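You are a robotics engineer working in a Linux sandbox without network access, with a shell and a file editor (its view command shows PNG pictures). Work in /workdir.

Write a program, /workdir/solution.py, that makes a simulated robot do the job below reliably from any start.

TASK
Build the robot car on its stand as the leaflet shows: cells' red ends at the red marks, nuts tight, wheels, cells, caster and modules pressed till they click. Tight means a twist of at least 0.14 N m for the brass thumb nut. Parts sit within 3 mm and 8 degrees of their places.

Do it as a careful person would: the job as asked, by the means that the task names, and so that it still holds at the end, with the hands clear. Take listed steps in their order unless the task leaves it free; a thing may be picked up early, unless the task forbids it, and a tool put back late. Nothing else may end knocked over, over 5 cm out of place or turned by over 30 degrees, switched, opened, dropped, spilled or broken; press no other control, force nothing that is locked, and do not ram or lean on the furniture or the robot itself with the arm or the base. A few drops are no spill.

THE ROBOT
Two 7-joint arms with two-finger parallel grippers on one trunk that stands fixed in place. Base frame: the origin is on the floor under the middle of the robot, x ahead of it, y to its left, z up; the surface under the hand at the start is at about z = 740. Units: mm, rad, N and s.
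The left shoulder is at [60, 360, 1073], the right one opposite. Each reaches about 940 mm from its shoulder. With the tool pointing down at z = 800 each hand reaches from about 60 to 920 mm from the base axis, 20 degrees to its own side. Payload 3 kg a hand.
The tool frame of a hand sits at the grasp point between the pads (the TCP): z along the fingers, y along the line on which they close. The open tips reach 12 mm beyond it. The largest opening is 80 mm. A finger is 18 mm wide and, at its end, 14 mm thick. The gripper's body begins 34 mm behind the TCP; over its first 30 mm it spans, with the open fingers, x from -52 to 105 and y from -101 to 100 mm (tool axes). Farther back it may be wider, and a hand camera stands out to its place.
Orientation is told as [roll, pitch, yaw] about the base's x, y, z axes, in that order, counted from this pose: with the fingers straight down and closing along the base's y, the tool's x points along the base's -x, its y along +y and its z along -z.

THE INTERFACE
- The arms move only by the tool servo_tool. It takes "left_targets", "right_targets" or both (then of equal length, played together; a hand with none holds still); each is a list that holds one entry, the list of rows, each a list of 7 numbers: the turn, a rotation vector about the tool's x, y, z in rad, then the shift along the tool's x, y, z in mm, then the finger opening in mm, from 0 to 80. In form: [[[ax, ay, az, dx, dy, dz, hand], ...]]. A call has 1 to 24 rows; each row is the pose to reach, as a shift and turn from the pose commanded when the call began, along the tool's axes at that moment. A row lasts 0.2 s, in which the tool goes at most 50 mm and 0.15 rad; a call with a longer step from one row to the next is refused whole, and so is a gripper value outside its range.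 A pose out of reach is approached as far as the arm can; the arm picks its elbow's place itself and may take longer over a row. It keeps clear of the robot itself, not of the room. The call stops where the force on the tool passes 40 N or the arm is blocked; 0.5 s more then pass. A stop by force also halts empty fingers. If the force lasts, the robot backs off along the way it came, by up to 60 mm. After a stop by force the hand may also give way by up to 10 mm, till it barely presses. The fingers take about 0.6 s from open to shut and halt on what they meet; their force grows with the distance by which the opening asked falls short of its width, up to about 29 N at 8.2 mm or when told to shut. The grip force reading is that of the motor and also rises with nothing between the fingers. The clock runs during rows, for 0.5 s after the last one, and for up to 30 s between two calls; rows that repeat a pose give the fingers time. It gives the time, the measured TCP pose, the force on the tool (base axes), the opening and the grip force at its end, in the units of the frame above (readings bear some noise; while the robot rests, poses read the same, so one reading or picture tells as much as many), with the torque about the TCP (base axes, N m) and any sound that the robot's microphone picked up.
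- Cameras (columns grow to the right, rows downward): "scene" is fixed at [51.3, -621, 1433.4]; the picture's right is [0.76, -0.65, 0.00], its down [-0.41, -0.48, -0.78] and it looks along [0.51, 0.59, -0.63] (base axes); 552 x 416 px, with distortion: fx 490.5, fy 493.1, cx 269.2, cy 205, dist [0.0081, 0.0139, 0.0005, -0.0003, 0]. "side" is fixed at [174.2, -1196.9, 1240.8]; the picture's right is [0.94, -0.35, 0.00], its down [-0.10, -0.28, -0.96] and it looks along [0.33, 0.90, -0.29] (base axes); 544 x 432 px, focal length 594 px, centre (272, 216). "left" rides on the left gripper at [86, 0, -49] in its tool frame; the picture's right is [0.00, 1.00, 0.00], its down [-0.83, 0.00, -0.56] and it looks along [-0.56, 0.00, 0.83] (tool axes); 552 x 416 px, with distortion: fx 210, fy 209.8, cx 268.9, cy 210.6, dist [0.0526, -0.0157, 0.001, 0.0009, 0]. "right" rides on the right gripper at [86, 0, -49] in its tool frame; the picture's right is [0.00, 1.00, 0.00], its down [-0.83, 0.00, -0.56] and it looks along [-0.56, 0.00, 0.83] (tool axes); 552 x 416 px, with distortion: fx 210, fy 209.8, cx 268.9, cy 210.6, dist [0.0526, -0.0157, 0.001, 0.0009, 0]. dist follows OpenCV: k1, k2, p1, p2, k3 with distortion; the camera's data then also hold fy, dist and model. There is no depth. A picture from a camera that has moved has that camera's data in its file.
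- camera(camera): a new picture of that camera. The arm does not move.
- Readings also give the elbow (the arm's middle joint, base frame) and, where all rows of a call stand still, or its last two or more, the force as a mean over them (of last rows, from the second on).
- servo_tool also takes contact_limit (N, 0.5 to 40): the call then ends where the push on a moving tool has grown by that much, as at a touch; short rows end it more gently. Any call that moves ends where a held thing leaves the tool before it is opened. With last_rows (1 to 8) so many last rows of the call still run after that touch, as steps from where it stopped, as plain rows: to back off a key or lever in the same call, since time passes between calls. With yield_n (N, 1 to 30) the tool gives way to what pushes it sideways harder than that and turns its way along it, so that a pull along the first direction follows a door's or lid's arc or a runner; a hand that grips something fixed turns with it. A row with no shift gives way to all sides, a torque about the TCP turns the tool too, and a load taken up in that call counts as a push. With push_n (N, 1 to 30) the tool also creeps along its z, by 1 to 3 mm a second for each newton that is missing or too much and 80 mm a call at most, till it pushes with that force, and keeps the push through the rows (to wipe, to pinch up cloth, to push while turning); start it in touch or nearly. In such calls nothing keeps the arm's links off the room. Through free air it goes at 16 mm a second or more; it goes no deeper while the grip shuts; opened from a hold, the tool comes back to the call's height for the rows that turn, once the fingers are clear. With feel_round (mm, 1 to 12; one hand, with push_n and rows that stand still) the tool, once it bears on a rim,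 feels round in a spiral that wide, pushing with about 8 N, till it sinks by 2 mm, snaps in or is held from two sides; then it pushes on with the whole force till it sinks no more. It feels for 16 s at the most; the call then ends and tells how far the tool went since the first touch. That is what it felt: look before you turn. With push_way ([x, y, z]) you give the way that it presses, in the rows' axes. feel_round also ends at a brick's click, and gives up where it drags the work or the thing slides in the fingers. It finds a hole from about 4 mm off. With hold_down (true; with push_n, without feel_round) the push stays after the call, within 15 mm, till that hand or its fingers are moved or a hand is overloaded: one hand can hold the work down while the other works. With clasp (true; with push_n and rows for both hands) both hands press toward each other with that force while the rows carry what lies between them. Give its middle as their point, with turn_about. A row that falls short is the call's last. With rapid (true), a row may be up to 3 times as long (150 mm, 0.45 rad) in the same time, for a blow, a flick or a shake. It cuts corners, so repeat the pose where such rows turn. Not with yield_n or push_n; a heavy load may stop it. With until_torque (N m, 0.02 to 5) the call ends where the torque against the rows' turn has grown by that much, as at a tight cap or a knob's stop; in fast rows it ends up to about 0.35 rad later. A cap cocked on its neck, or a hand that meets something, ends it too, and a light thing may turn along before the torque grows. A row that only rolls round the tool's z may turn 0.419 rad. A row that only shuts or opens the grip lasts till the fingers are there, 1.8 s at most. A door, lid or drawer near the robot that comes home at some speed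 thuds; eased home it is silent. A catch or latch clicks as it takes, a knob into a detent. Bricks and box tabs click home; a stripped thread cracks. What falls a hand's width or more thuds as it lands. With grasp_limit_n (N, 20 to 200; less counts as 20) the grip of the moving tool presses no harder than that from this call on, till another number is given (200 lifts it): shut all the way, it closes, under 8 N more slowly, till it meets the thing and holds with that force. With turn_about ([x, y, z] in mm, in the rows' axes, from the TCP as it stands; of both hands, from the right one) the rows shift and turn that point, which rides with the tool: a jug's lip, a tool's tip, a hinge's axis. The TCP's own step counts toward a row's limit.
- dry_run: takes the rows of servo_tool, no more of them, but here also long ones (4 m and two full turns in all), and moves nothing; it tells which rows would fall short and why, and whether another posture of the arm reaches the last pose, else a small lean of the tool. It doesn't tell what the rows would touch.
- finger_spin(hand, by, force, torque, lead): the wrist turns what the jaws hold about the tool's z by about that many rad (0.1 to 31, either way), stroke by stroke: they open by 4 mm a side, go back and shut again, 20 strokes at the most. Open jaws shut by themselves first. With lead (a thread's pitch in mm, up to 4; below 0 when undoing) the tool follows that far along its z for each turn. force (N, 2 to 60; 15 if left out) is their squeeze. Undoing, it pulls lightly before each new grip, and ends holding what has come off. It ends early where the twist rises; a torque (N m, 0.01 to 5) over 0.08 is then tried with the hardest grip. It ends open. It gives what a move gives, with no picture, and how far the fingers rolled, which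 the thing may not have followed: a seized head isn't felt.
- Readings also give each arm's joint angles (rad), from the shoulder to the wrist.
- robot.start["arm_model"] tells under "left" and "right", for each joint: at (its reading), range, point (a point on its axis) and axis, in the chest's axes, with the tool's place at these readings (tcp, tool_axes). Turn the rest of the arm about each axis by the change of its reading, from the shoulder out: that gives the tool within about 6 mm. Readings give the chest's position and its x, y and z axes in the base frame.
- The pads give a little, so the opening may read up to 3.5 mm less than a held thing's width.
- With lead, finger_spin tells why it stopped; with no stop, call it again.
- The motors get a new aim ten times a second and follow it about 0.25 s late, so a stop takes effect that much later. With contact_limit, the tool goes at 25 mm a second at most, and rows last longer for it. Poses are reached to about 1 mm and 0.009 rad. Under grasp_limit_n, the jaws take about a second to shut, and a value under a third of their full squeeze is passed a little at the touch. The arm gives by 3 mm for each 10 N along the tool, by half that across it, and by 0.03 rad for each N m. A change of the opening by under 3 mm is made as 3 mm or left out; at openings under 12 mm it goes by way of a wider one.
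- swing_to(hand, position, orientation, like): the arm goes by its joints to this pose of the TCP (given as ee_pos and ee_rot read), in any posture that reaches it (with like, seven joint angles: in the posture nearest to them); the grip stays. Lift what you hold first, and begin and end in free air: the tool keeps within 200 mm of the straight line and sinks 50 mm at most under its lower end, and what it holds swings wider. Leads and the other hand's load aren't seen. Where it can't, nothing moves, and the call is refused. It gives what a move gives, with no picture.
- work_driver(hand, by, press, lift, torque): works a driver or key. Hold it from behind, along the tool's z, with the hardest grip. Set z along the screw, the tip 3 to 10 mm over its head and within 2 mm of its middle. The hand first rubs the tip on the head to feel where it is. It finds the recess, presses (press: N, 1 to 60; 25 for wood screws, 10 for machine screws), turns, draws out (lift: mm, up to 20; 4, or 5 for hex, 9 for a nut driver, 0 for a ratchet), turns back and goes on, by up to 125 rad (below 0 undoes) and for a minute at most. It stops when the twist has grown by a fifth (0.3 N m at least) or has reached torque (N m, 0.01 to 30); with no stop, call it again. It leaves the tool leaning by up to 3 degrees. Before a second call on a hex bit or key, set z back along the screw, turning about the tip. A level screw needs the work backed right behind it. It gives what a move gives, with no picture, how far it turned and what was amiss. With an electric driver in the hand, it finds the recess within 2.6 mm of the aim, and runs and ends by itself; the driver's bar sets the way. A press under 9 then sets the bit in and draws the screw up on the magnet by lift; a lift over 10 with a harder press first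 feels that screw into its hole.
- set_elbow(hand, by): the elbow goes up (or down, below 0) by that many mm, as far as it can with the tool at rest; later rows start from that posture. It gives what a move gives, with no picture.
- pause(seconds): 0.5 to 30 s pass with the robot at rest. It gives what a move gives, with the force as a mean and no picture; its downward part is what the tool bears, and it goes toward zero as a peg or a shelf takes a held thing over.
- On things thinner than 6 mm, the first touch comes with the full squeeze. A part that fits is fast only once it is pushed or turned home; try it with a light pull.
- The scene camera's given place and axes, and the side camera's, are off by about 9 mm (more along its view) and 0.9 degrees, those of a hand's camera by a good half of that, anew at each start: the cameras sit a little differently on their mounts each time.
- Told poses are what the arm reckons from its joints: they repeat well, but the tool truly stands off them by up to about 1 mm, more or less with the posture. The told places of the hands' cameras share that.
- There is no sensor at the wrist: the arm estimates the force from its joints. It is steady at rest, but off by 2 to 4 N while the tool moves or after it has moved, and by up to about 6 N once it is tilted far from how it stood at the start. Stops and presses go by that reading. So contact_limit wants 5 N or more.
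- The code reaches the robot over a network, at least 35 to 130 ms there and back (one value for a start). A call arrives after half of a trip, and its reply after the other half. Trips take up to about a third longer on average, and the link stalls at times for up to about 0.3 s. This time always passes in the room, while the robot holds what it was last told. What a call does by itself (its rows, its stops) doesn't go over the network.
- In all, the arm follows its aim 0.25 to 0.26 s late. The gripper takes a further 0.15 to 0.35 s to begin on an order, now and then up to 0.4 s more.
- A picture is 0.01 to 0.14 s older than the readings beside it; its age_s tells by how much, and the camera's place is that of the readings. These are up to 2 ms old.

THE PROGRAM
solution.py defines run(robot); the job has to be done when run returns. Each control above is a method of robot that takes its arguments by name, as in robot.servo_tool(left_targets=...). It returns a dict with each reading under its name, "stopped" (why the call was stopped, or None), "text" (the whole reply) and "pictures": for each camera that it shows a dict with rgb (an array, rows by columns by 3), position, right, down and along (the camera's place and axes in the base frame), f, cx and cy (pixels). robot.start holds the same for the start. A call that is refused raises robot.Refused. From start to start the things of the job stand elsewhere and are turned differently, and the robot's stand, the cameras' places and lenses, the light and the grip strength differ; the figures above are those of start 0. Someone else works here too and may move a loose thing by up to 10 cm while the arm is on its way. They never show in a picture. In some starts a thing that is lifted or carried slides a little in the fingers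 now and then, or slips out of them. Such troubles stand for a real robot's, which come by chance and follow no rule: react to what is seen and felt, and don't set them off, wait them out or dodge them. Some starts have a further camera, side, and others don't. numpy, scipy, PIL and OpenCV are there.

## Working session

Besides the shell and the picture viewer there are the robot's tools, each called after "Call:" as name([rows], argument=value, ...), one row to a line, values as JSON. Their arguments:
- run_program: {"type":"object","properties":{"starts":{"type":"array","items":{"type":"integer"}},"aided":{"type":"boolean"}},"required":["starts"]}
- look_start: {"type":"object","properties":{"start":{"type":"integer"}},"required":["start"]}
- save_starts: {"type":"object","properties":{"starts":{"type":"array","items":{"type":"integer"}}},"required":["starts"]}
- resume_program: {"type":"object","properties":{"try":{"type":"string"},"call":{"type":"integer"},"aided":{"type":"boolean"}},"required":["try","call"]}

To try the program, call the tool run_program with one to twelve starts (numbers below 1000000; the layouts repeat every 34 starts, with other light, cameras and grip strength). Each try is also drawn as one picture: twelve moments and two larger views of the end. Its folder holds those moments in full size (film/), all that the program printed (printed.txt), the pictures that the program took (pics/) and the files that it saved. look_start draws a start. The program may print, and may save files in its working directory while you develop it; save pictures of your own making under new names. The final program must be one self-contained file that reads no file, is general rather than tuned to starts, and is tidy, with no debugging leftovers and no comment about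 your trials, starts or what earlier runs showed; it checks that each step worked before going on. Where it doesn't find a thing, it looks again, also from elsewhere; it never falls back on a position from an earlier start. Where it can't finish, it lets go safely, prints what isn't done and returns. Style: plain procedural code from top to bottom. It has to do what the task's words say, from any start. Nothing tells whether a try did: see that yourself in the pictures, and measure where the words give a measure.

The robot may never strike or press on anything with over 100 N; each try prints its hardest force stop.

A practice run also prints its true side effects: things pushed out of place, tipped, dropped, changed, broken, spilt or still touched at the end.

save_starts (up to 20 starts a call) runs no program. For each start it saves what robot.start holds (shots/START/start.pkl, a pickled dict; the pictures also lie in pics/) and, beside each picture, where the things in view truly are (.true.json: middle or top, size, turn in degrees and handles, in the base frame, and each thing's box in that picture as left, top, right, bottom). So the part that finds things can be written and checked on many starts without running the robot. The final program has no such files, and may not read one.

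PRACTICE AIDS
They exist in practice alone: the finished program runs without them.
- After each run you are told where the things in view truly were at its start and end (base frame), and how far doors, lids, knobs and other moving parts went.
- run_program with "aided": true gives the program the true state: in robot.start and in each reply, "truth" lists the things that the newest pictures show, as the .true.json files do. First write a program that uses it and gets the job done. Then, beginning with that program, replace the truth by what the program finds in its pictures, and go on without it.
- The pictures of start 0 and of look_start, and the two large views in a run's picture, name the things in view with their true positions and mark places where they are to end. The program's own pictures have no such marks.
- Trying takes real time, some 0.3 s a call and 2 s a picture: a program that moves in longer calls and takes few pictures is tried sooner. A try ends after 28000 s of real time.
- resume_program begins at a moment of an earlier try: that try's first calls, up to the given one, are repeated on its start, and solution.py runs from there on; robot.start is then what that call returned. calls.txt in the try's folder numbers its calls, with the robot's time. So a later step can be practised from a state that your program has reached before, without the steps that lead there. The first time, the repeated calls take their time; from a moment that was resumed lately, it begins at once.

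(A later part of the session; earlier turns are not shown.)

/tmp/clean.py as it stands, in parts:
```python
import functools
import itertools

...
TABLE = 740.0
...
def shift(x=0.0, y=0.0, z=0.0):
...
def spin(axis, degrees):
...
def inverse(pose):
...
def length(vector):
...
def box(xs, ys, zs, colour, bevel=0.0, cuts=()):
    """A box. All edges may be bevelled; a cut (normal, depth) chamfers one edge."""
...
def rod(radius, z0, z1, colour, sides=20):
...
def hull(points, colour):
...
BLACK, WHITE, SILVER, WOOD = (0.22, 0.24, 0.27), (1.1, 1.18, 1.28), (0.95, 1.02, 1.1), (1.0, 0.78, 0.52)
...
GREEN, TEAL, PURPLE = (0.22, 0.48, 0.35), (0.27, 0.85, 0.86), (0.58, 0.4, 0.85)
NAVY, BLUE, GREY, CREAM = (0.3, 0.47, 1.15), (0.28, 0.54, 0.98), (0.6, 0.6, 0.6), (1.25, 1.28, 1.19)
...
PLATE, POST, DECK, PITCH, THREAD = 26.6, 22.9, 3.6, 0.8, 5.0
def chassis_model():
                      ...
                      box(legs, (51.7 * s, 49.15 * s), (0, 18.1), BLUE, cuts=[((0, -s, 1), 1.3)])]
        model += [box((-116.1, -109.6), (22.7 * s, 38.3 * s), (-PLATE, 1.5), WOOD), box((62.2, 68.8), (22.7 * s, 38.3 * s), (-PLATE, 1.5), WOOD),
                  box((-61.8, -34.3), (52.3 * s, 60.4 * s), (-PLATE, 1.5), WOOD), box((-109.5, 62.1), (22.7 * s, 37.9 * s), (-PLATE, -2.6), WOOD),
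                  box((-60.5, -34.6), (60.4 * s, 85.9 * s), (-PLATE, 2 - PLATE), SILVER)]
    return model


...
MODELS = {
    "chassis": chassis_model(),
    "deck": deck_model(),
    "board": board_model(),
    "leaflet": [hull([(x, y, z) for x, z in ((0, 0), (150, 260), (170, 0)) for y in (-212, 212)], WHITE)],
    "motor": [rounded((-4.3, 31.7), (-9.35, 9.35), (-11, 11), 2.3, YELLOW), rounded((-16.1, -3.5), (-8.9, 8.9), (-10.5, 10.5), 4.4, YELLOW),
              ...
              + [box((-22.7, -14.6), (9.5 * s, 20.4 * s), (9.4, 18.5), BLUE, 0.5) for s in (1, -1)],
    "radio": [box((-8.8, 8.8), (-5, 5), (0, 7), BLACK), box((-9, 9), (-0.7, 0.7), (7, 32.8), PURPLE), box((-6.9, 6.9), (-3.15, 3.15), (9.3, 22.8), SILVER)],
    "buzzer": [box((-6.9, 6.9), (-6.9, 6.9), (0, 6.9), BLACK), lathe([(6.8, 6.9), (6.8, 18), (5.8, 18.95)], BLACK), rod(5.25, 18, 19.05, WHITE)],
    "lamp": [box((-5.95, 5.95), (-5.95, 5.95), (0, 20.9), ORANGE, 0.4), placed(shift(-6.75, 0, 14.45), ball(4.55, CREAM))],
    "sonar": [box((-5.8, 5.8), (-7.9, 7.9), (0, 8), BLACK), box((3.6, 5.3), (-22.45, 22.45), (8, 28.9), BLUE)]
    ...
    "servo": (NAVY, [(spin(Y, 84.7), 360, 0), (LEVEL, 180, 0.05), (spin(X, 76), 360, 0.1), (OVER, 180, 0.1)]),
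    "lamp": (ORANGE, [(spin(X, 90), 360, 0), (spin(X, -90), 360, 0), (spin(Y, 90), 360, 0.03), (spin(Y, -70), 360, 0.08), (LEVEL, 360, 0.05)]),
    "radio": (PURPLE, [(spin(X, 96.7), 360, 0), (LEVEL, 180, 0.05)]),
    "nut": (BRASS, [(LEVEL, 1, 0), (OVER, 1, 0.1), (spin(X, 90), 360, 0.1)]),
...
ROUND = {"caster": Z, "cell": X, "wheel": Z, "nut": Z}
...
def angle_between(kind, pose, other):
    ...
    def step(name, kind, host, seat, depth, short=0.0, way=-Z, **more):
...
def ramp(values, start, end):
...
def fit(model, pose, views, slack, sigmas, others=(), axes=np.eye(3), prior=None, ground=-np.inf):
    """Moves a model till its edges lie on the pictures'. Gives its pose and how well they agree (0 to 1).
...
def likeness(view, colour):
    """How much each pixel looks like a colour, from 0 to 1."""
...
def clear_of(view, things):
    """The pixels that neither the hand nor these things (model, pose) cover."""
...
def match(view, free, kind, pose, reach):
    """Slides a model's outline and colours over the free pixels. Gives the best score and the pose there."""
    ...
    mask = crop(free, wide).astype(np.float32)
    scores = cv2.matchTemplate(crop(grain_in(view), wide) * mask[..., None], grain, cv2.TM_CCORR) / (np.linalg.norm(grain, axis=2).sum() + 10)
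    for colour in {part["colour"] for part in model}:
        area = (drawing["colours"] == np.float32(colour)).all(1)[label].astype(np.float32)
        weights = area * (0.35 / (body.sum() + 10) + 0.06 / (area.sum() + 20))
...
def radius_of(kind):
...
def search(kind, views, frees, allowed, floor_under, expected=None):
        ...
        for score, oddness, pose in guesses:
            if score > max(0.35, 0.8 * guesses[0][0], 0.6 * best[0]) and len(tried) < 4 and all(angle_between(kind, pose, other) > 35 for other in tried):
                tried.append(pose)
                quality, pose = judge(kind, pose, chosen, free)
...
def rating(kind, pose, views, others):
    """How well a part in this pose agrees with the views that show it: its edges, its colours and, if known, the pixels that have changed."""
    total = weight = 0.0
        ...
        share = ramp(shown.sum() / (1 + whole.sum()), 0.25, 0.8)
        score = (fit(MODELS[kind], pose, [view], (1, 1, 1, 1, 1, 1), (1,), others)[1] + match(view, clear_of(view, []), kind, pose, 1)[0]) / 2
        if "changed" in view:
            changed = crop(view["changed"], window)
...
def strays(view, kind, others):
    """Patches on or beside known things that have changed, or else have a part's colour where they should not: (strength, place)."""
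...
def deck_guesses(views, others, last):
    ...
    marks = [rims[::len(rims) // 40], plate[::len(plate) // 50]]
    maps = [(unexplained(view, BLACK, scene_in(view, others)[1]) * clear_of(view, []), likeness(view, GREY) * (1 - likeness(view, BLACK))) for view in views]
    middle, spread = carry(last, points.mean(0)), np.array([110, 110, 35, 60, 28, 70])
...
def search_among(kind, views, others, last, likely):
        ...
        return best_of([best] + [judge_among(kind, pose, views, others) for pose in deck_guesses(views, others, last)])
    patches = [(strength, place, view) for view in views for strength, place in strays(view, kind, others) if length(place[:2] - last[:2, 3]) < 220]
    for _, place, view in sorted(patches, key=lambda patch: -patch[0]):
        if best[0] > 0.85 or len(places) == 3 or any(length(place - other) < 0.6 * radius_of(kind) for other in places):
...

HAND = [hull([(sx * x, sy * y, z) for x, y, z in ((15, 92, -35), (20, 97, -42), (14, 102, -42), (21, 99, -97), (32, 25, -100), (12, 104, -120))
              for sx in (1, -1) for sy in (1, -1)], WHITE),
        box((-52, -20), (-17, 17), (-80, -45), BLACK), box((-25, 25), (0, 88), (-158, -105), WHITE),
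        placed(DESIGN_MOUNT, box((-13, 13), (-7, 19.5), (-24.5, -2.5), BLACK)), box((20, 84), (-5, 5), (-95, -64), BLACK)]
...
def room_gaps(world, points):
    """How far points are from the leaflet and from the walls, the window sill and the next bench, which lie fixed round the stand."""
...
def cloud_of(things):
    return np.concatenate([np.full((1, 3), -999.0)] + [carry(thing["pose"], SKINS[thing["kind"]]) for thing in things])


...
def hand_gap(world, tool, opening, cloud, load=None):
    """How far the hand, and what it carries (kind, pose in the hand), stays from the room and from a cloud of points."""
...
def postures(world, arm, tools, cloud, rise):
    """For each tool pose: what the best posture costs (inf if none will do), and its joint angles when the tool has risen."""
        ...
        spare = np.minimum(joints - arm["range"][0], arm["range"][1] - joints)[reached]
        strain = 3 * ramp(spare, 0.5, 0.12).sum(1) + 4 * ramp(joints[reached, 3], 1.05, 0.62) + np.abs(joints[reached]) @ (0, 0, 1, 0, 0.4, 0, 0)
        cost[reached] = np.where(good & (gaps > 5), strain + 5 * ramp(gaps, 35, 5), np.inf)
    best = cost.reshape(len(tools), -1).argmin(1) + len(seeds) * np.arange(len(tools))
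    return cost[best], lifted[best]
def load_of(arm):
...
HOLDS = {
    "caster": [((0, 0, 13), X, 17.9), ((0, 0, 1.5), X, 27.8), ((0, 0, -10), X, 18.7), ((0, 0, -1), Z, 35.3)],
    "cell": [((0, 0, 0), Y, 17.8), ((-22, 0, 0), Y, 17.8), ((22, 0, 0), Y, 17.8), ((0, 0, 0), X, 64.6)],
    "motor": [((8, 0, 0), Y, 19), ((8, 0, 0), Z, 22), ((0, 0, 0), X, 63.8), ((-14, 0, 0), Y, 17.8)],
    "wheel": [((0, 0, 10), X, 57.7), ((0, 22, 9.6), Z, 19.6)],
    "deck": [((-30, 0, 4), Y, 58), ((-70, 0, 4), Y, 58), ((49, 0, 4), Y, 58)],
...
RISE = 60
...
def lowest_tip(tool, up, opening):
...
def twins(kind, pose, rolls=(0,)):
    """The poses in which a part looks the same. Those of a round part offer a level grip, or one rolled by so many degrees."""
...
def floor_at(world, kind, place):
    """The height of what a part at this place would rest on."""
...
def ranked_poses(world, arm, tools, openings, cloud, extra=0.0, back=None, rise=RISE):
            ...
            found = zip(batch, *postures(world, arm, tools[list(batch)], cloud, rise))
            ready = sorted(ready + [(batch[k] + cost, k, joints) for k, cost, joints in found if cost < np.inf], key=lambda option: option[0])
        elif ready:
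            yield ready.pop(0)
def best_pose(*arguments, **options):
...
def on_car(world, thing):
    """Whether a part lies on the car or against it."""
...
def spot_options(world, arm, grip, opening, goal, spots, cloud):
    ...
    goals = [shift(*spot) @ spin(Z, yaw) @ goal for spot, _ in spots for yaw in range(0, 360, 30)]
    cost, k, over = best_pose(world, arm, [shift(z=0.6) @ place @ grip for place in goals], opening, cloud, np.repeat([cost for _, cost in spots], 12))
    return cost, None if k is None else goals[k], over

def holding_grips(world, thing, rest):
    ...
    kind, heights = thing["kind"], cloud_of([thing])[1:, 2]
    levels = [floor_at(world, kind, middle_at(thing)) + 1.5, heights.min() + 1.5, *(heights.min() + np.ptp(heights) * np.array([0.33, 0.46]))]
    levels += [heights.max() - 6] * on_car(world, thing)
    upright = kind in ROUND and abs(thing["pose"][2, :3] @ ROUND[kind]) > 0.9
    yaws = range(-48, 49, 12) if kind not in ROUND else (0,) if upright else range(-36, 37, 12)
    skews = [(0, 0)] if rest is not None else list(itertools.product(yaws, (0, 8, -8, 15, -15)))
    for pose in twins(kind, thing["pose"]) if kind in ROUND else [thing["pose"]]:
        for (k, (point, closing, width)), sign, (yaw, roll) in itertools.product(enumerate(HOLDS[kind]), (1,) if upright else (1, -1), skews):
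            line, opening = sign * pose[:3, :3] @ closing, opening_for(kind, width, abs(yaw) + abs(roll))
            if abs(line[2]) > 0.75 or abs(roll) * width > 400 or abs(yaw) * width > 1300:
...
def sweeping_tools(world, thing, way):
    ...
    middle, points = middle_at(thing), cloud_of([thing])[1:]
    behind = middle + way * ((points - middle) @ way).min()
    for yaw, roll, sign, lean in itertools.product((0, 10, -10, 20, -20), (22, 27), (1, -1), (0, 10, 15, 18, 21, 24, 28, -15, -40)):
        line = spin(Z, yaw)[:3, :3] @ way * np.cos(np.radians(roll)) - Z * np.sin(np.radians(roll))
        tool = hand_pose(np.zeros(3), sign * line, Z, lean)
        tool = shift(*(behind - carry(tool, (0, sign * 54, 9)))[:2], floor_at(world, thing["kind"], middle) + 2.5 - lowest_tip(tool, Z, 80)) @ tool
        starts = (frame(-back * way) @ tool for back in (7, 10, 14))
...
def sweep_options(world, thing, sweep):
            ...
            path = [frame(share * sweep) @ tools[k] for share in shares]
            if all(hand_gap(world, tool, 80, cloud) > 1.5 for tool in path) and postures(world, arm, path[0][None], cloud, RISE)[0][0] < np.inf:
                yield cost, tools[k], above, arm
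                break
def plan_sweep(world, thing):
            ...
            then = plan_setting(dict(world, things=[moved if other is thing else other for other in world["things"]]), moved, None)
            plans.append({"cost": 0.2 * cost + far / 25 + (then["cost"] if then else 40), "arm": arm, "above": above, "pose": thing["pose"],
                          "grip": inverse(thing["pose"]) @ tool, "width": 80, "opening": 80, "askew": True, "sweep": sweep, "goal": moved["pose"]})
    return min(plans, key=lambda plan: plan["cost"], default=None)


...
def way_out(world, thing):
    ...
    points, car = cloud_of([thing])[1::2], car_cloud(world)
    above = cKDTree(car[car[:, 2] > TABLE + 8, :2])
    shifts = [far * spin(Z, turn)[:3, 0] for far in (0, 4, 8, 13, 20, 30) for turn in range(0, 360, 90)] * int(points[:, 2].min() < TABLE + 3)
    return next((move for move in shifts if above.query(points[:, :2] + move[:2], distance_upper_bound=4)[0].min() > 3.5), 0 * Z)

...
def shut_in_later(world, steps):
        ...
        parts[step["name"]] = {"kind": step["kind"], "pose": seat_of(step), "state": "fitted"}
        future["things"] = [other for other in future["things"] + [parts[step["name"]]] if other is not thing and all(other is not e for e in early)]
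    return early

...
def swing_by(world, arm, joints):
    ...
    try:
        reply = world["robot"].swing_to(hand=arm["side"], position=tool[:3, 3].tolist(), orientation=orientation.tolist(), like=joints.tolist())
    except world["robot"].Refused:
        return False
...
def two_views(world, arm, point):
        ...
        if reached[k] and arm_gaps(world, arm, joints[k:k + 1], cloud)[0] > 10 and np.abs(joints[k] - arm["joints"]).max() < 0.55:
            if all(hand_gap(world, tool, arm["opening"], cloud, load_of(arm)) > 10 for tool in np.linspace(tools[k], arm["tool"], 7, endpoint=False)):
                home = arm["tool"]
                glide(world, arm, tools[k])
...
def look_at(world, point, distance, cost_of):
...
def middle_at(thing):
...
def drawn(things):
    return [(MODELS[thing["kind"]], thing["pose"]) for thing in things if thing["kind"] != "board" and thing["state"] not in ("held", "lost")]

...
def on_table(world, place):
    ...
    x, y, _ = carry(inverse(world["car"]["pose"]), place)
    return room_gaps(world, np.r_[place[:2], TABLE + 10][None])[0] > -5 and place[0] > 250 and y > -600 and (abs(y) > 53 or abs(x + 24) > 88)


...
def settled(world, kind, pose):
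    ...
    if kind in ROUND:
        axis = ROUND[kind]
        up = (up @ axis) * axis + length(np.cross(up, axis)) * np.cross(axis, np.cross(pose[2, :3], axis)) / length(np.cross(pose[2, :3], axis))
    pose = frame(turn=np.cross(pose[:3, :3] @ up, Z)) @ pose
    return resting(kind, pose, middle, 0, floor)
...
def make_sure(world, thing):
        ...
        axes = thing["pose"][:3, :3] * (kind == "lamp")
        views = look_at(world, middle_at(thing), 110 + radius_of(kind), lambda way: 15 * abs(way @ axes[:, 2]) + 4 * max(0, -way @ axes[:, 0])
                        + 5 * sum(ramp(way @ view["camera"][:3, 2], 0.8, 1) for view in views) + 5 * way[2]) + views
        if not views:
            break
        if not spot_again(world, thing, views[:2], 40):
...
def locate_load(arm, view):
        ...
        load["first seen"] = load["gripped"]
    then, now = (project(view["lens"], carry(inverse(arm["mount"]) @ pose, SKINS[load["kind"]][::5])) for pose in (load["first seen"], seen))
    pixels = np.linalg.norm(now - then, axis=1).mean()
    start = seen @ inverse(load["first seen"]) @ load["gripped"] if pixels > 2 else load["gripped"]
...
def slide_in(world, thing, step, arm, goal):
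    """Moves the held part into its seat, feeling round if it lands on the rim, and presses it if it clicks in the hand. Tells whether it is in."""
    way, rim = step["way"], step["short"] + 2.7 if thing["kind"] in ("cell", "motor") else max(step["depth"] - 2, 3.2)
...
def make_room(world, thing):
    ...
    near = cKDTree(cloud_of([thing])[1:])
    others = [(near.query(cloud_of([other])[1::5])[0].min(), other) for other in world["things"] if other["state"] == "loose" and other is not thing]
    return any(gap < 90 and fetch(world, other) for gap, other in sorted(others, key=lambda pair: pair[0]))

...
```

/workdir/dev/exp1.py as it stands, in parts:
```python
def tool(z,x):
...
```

```bash
cd /workdir/dev; python - <<'E'
from ed import sub
sub('src/a_geom.py',('import functools\n','''"""Builds the robot car on its stand, step by step as the leaflet shows.

The hands' cameras look the table over, and solid models of the parts are fitted to the pictures. Each part is turned over on a
free spot if need be, measured in the hand, set into its measured seat and pressed or screwed home. A step counts as done once
it has clicked, the twist has risen or a picture shows the part at home; otherwise it is taken up anew.
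"""
import functools
'''))
sub('src/b_models.py',
('''        model += [box((-116.1, -109.6), (22.7 * s, 38.3 * s), (-PLATE, 1.5), WOOD), box((62.2, 68.8), (22.7 * s, 38.3 * s), (-PLATE, 1.5), WOOD),
                  box((-61.8, -34.3), (52.3 * s, 60.4 * s), (-PLATE, 1.5), WOOD), box((-109.5, 62.1), (22.7 * s, 37.9 * s), (-PLATE, -2.6), WOOD),
''','''        model += [box((-116.1, -109.6), (22.7 * s, 38.3 * s), (-PLATE, 1.5), WOOD),
                  box((62.2, 68.8), (22.7 * s, 38.3 * s), (-PLATE, 1.5), WOOD),
                  box((-61.8, -34.3), (52.3 * s, 60.4 * s), (-PLATE, 1.5), WOOD),
                  box((-109.5, 62.1), (22.7 * s, 37.9 * s), (-PLATE, -2.6), WOOD),
'''),
('(7, 32.8), PURPLE), box(','(7, 32.8), PURPLE),\n              box('),
('(5.8, 18.95)], BLACK), rod(','(5.8, 18.95)], BLACK),\n               rod('),
('(spin(Y, 90), 360, 0.03), (spin(Y, -70)','(spin(Y, 90), 360, 0.03),\n                      (spin(Y, -70)'))
sub('src/d_find.py',
('''cv2.TM_CCORR) / (np.linalg.norm(grain, axis=2).sum() + 10)
''','''cv2.TM_CCORR)
    scores /= np.linalg.norm(grain, axis=2).sum() + 10
'''),
('''            if score > max(0.35, 0.8 * guesses[0][0], 0.6 * best[0]) and len(tried) < 4 and all(angle_between(kind, pose, other) > 35 for other in tried):
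''','''            promising = score > max(0.35, 0.8 * guesses[0][0], 0.6 * best[0]) and len(tried) < 4
            if promising and all(angle_between(kind, pose, other) > 35 for other in tried):
'''),
('''How well a part in this pose agrees with the views that show it: its edges, its colours and, if known, the pixels that have changed.''',
 '''How well a part in this pose agrees with the views that show it: its edges, its colours and any pixels that have changed.'''),
('''        score = (fit(MODELS[kind], pose, [view], (1, 1, 1, 1, 1, 1), (1,), others)[1] + match(view, clear_of(view, []), kind, pose, 1)[0]) / 2
''','''        agreement = fit(MODELS[kind], pose, [view], (1, 1, 1, 1, 1, 1), (1,), others)[1]
        score = (agreement + match(view, clear_of(view, []), kind, pose, 1)[0]) / 2
'''),
('''clear_of(view, []), likeness(view, GREY) * (1''','''clear_of(view, []),
             likeness(view, GREY) * (1'''),
('''in strays(view, kind, others) if length(''','''in strays(view, kind, others)
               if length('''))
sub('src/e_arm.py',
('''HAND = [hull([(sx * x, sy * y, z) for x, y, z in ((15, 92, -35), (20, 97, -42), (14, 102, -42), (21, 99, -97), (32, 25, -100), (12, 104, -120))
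              for sx in (1, -1) for sy in (1, -1)], WHITE),
''','''PALM = ((15, 92, -35), (20, 97, -42), (14, 102, -42), (21, 99, -97), (32, 25, -100), (12, 104, -120))
HAND = [hull([(sx * x, sy * y, z) for x, y, z in PALM for sx in (1, -1) for sy in (1, -1)], WHITE),
'''),
(''' 1.05, 0.62) + np.abs(joints[reached]) @ (0, 0, 1, 0, 0.4, 0, 0)
''',''' 1.05, 0.62)
        strain += np.abs(joints[reached]) @ (0, 0, 1, 0, 0.4, 0, 0)
'''))
sub('src/f_plan.py',
('''            ready = sorted(ready + [(batch[k] + cost, k, joints) for k, cost, joints in found if cost < np.inf], key=lambda option: option[0])
''','''            ready += [(batch[k] + cost, k, joints) for k, cost, joints in found if cost < np.inf]
            ready.sort(key=lambda option: option[0])
'''),
('''    cost, k, over = best_pose(world, arm, [shift(z=0.6) @ place @ grip for place in goals], opening, cloud, np.repeat([cost for _, cost in spots], 12))
''','''    tools = [shift(z=0.6) @ place @ grip for place in goals]
    cost, k, over = best_pose(world, arm, tools, opening, cloud, np.repeat([cost for _, cost in spots], 12))
'''),
('''    levels = [floor_at(world, kind, middle_at(thing)) + 1.5, heights.min() + 1.5, *(heights.min() + np.ptp(heights) * np.array([0.33, 0.46]))]
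    levels += [heights.max() - 6] * on_car(world, thing)
''','''    levels = [floor_at(world, kind, middle_at(thing)) + 1.5, heights.min() + 1.5]
    levels += [heights.min() + share * np.ptp(heights) for share in (0.33, 0.46)] + [heights.max() - 6] * on_car(world, thing)
'''),
('''    for pose in twins(kind, thing["pose"]) if kind in ROUND else [thing["pose"]]:
        for (k, (point, closing, width)), sign, (yaw, roll) in itertools.product(enumerate(HOLDS[kind]), (1,) if upright else (1, -1), skews):
''','''    signs = (1,) if upright else (1, -1)
    for pose in twins(kind, thing["pose"]) if kind in ROUND else [thing["pose"]]:
        for (k, (point, closing, width)), sign, (yaw, roll) in itertools.product(enumerate(HOLDS[kind]), signs, skews):
'''),
('''    behind = middle + way * ((points - middle) @ way).min()
''','''    behind, level = middle + way * ((points - middle) @ way).min(), floor_at(world, thing["kind"], middle) + 2.5
'''),
('''[:2], floor_at(world, thing["kind"], middle) + 2.5 - lowest_tip(''','''[:2], level - lowest_tip('''),
('''            if all(hand_gap(world, tool, 80, cloud) > 1.5 for tool in path) and postures(world, arm, path[0][None], cloud, RISE)[0][0] < np.inf:
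''','''            clear = all(hand_gap(world, tool, 80, cloud) > 1.5 for tool in path)
            if clear and postures(world, arm, path[0][None], cloud, RISE)[0][0] < np.inf:
'''),
('''            plans.append({"cost": 0.2 * cost + far / 25 + (then["cost"] if then else 40), "arm": arm, "above": above, "pose": thing["pose"],
                          "grip": inverse(thing["pose"]) @ tool, "width": 80, "opening": 80, "askew": True, "sweep": sweep, "goal": moved["pose"]})
''','''            plans.append({"cost": 0.2 * cost + far / 25 + (then["cost"] if then else 40), "arm": arm, "above": above,
                          "pose": thing["pose"], "grip": inverse(thing["pose"]) @ tool, "width": 80, "opening": 80, "askew": True,
                          "sweep": sweep, "goal": moved["pose"]})
'''),
('''    above = cKDTree(car[car[:, 2] > TABLE + 8, :2])
    shifts = [far * spin(Z, turn)[:3, 0] for far in (0, 4, 8, 13, 20, 30) for turn in range(0, 360, 90)] * int(points[:, 2].min() < TABLE + 3)
''','''    if points[:, 2].min() > TABLE + 3:
        return 0 * Z
    above = cKDTree(car[car[:, 2] > TABLE + 8, :2])
    shifts = [far * spin(Z, turn)[:3, 0] for far in (0, 4, 8, 13, 20, 30) for turn in range(0, 360, 90)]
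'''),
('''        future["things"] = [other for other in future["things"] + [parts[step["name"]]] if other is not thing and all(other is not e for e in early)]
''','''        left = [other for other in future["things"] if all(other is not gone for gone in [thing, *early])]
        future["things"] = left + [parts[step["name"]]]
'''))
sub('src/g_move.py',
('''position=tool[:3, 3].tolist(), orientation=orientation.tolist(), like''','''position=tool[:3, 3].tolist(), orientation=orientation.tolist(),
                                        like'''),
('''            if all(hand_gap(world, tool, arm["opening"], cloud, load_of(arm)) > 10 for tool in np.linspace(tools[k], arm["tool"], 7, endpoint=False)):
''','''            path = np.linspace(tools[k], arm["tool"], 7, endpoint=False)
            if all(hand_gap(world, tool, arm["opening"], cloud, load_of(arm)) > 10 for tool in path):
'''))
sub('src/h_track.py',
('''for thing in things if thing["kind"] != "board" and''','''for thing in things
            if thing["kind"] != "board" and'''),
('''    return room_gaps(world, np.r_[place[:2], TABLE + 10][None])[0] > -5 and place[0] > 250 and y > -600 and (abs(y) > 53 or abs(x + 24) > 88)
''','''    in_room = room_gaps(world, np.r_[place[:2], TABLE + 10][None])[0] > -5 and place[0] > 250 and y > -600
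    return in_room and (abs(y) > 53 or abs(x + 24) > 88)
'''),
('''        axis = ROUND[kind]
        up = (up @ axis) * axis + length(np.cross(up, axis)) * np.cross(axis, np.cross(pose[2, :3], axis)) / length(np.cross(pose[2, :3], axis))
''','''        axis, across = ROUND[kind], np.cross(pose[2, :3], ROUND[kind])
        up = (up @ axis) * axis + length(np.cross(up, axis)) * np.cross(axis, across) / length(across)
'''),
('''        views = look_at(world, middle_at(thing), 110 + radius_of(kind), lambda way: 15 * abs(way @ axes[:, 2]) + 4 * max(0, -way @ axes[:, 0])
                        + 5 * sum(ramp(way @ view["camera"][:3, 2], 0.8, 1) for view in views) + 5 * way[2]) + views
''','''        views = look_at(world, middle_at(thing), 110 + radius_of(kind),
                        lambda way: 15 * abs(way @ axes[:, 2]) + 4 * max(0, -way @ axes[:, 0]) + 5 * way[2]
                        + 5 * sum(ramp(way @ view["camera"][:3, 2], 0.8, 1) for view in views)) + views
'''),
('''SKINS[load["kind"]][::5])) for pose in (load''','''SKINS[load["kind"]][::5]))
                 for pose in (load'''))
sub('src/i_job.py',
('''    """Moves the held part into its seat, feeling round if it lands on the rim, and presses it if it clicks in the hand. Tells whether it is in."""''',
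'''    """Moves the held part into its seat, feeling round if it lands on the rim. Tells whether it is in.

    A part that can be pressed home in the hand is pressed till it clicks.
    """'''),
('''other) for other in world["things"] if other["state"] == "loose" and other is not thing]''','''other) for other in world["things"]
              if other["state"] == "loose" and other is not thing]'''))
E
cd ..; python dev/final.py /tmp/clean.py; python dev/lint.py /tmp/clean.py; grep -n "except" -A2 /tmp/clean.py | head -60; cd dev; OMP_NUM_THREADS=1 python t67.py
```

```text
2559 lines; longest 140
undefined set()
unused {'run'}
1625:    except world["robot"].Refused as refusal:
1626-        raise Setback(f"the robot refused: {refusal}") from None
1627-
--
1691:    except world["robot"].Refused:
1692-        return False
1693-    if note(world, reply)["stopped"]:
--
2149:            except Setback:
2150-                continue
2151-        else:
--
2436:    except Setback as setback:
2437-        thing["setbacks"] += 1
2438-        if not isinstance(setback, Surprise) or thing["setbacks"] > 2:
--
2462:        except Setback:
2463-            recover(world)
2464-    return False
--
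2502:        except Setback:
2503-            recover(world)
2504-    raise Failure(f"the {step['name']} can't be fitted")
--
2527:        except Setback:
2528-            recover(world)
2529-    raise Failure("the car sits askew on its stand")
--
2542:        except Setback as setback:
2543-            print(f"The {arm['side']} arm stays where it is: {setback}.")
2544-
--
2556:    except (Failure, Setback) as failure:
2557-        missing = [step["name"] for step in leaflet_steps() if step["name"] not in world["done"]]
2558-        print(f"Stopped: {failure}. Parts not fitted: {', '.join(missing) or 'none'}.")
4 driver [ 249. -277.] set r cost 9 lean 32 cam -157 w 21.7  0.2 gap [20.] route True
6 radio [ 254. -290.] set r cost 18 lean -49 cam 36 w 18 ASKEW 0.6 gap [20.] route True
11 radio [ 218. -424.] set r cost 8 lean 31 cam 171 w 32.8  0.2 gap [20.] route True
17 lamp [ 245. -314.] set r cost 6 lean 32 cam -159 w 17.3  0.2 gap [20.] route True
27 controller [ 258. -372.] set r cost 8 lean -40 cam -21 w 52.6  0.2 gap [20.] route True
33 lamp [ 234. -322.] set r cost 4 lean -40 cam 0 w 17.3  0.2 gap [20.] route True
```

```bash
cd /workdir; ./mk.sh '{"until":"","resume":[],"skip":[],"drop":[],"final_look":0,"real":6500}'; cp -r src src_030
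```

```text
{"until":"","resume":[],"skip":[],"drop":[],"final_look":0,"real":6500}
```

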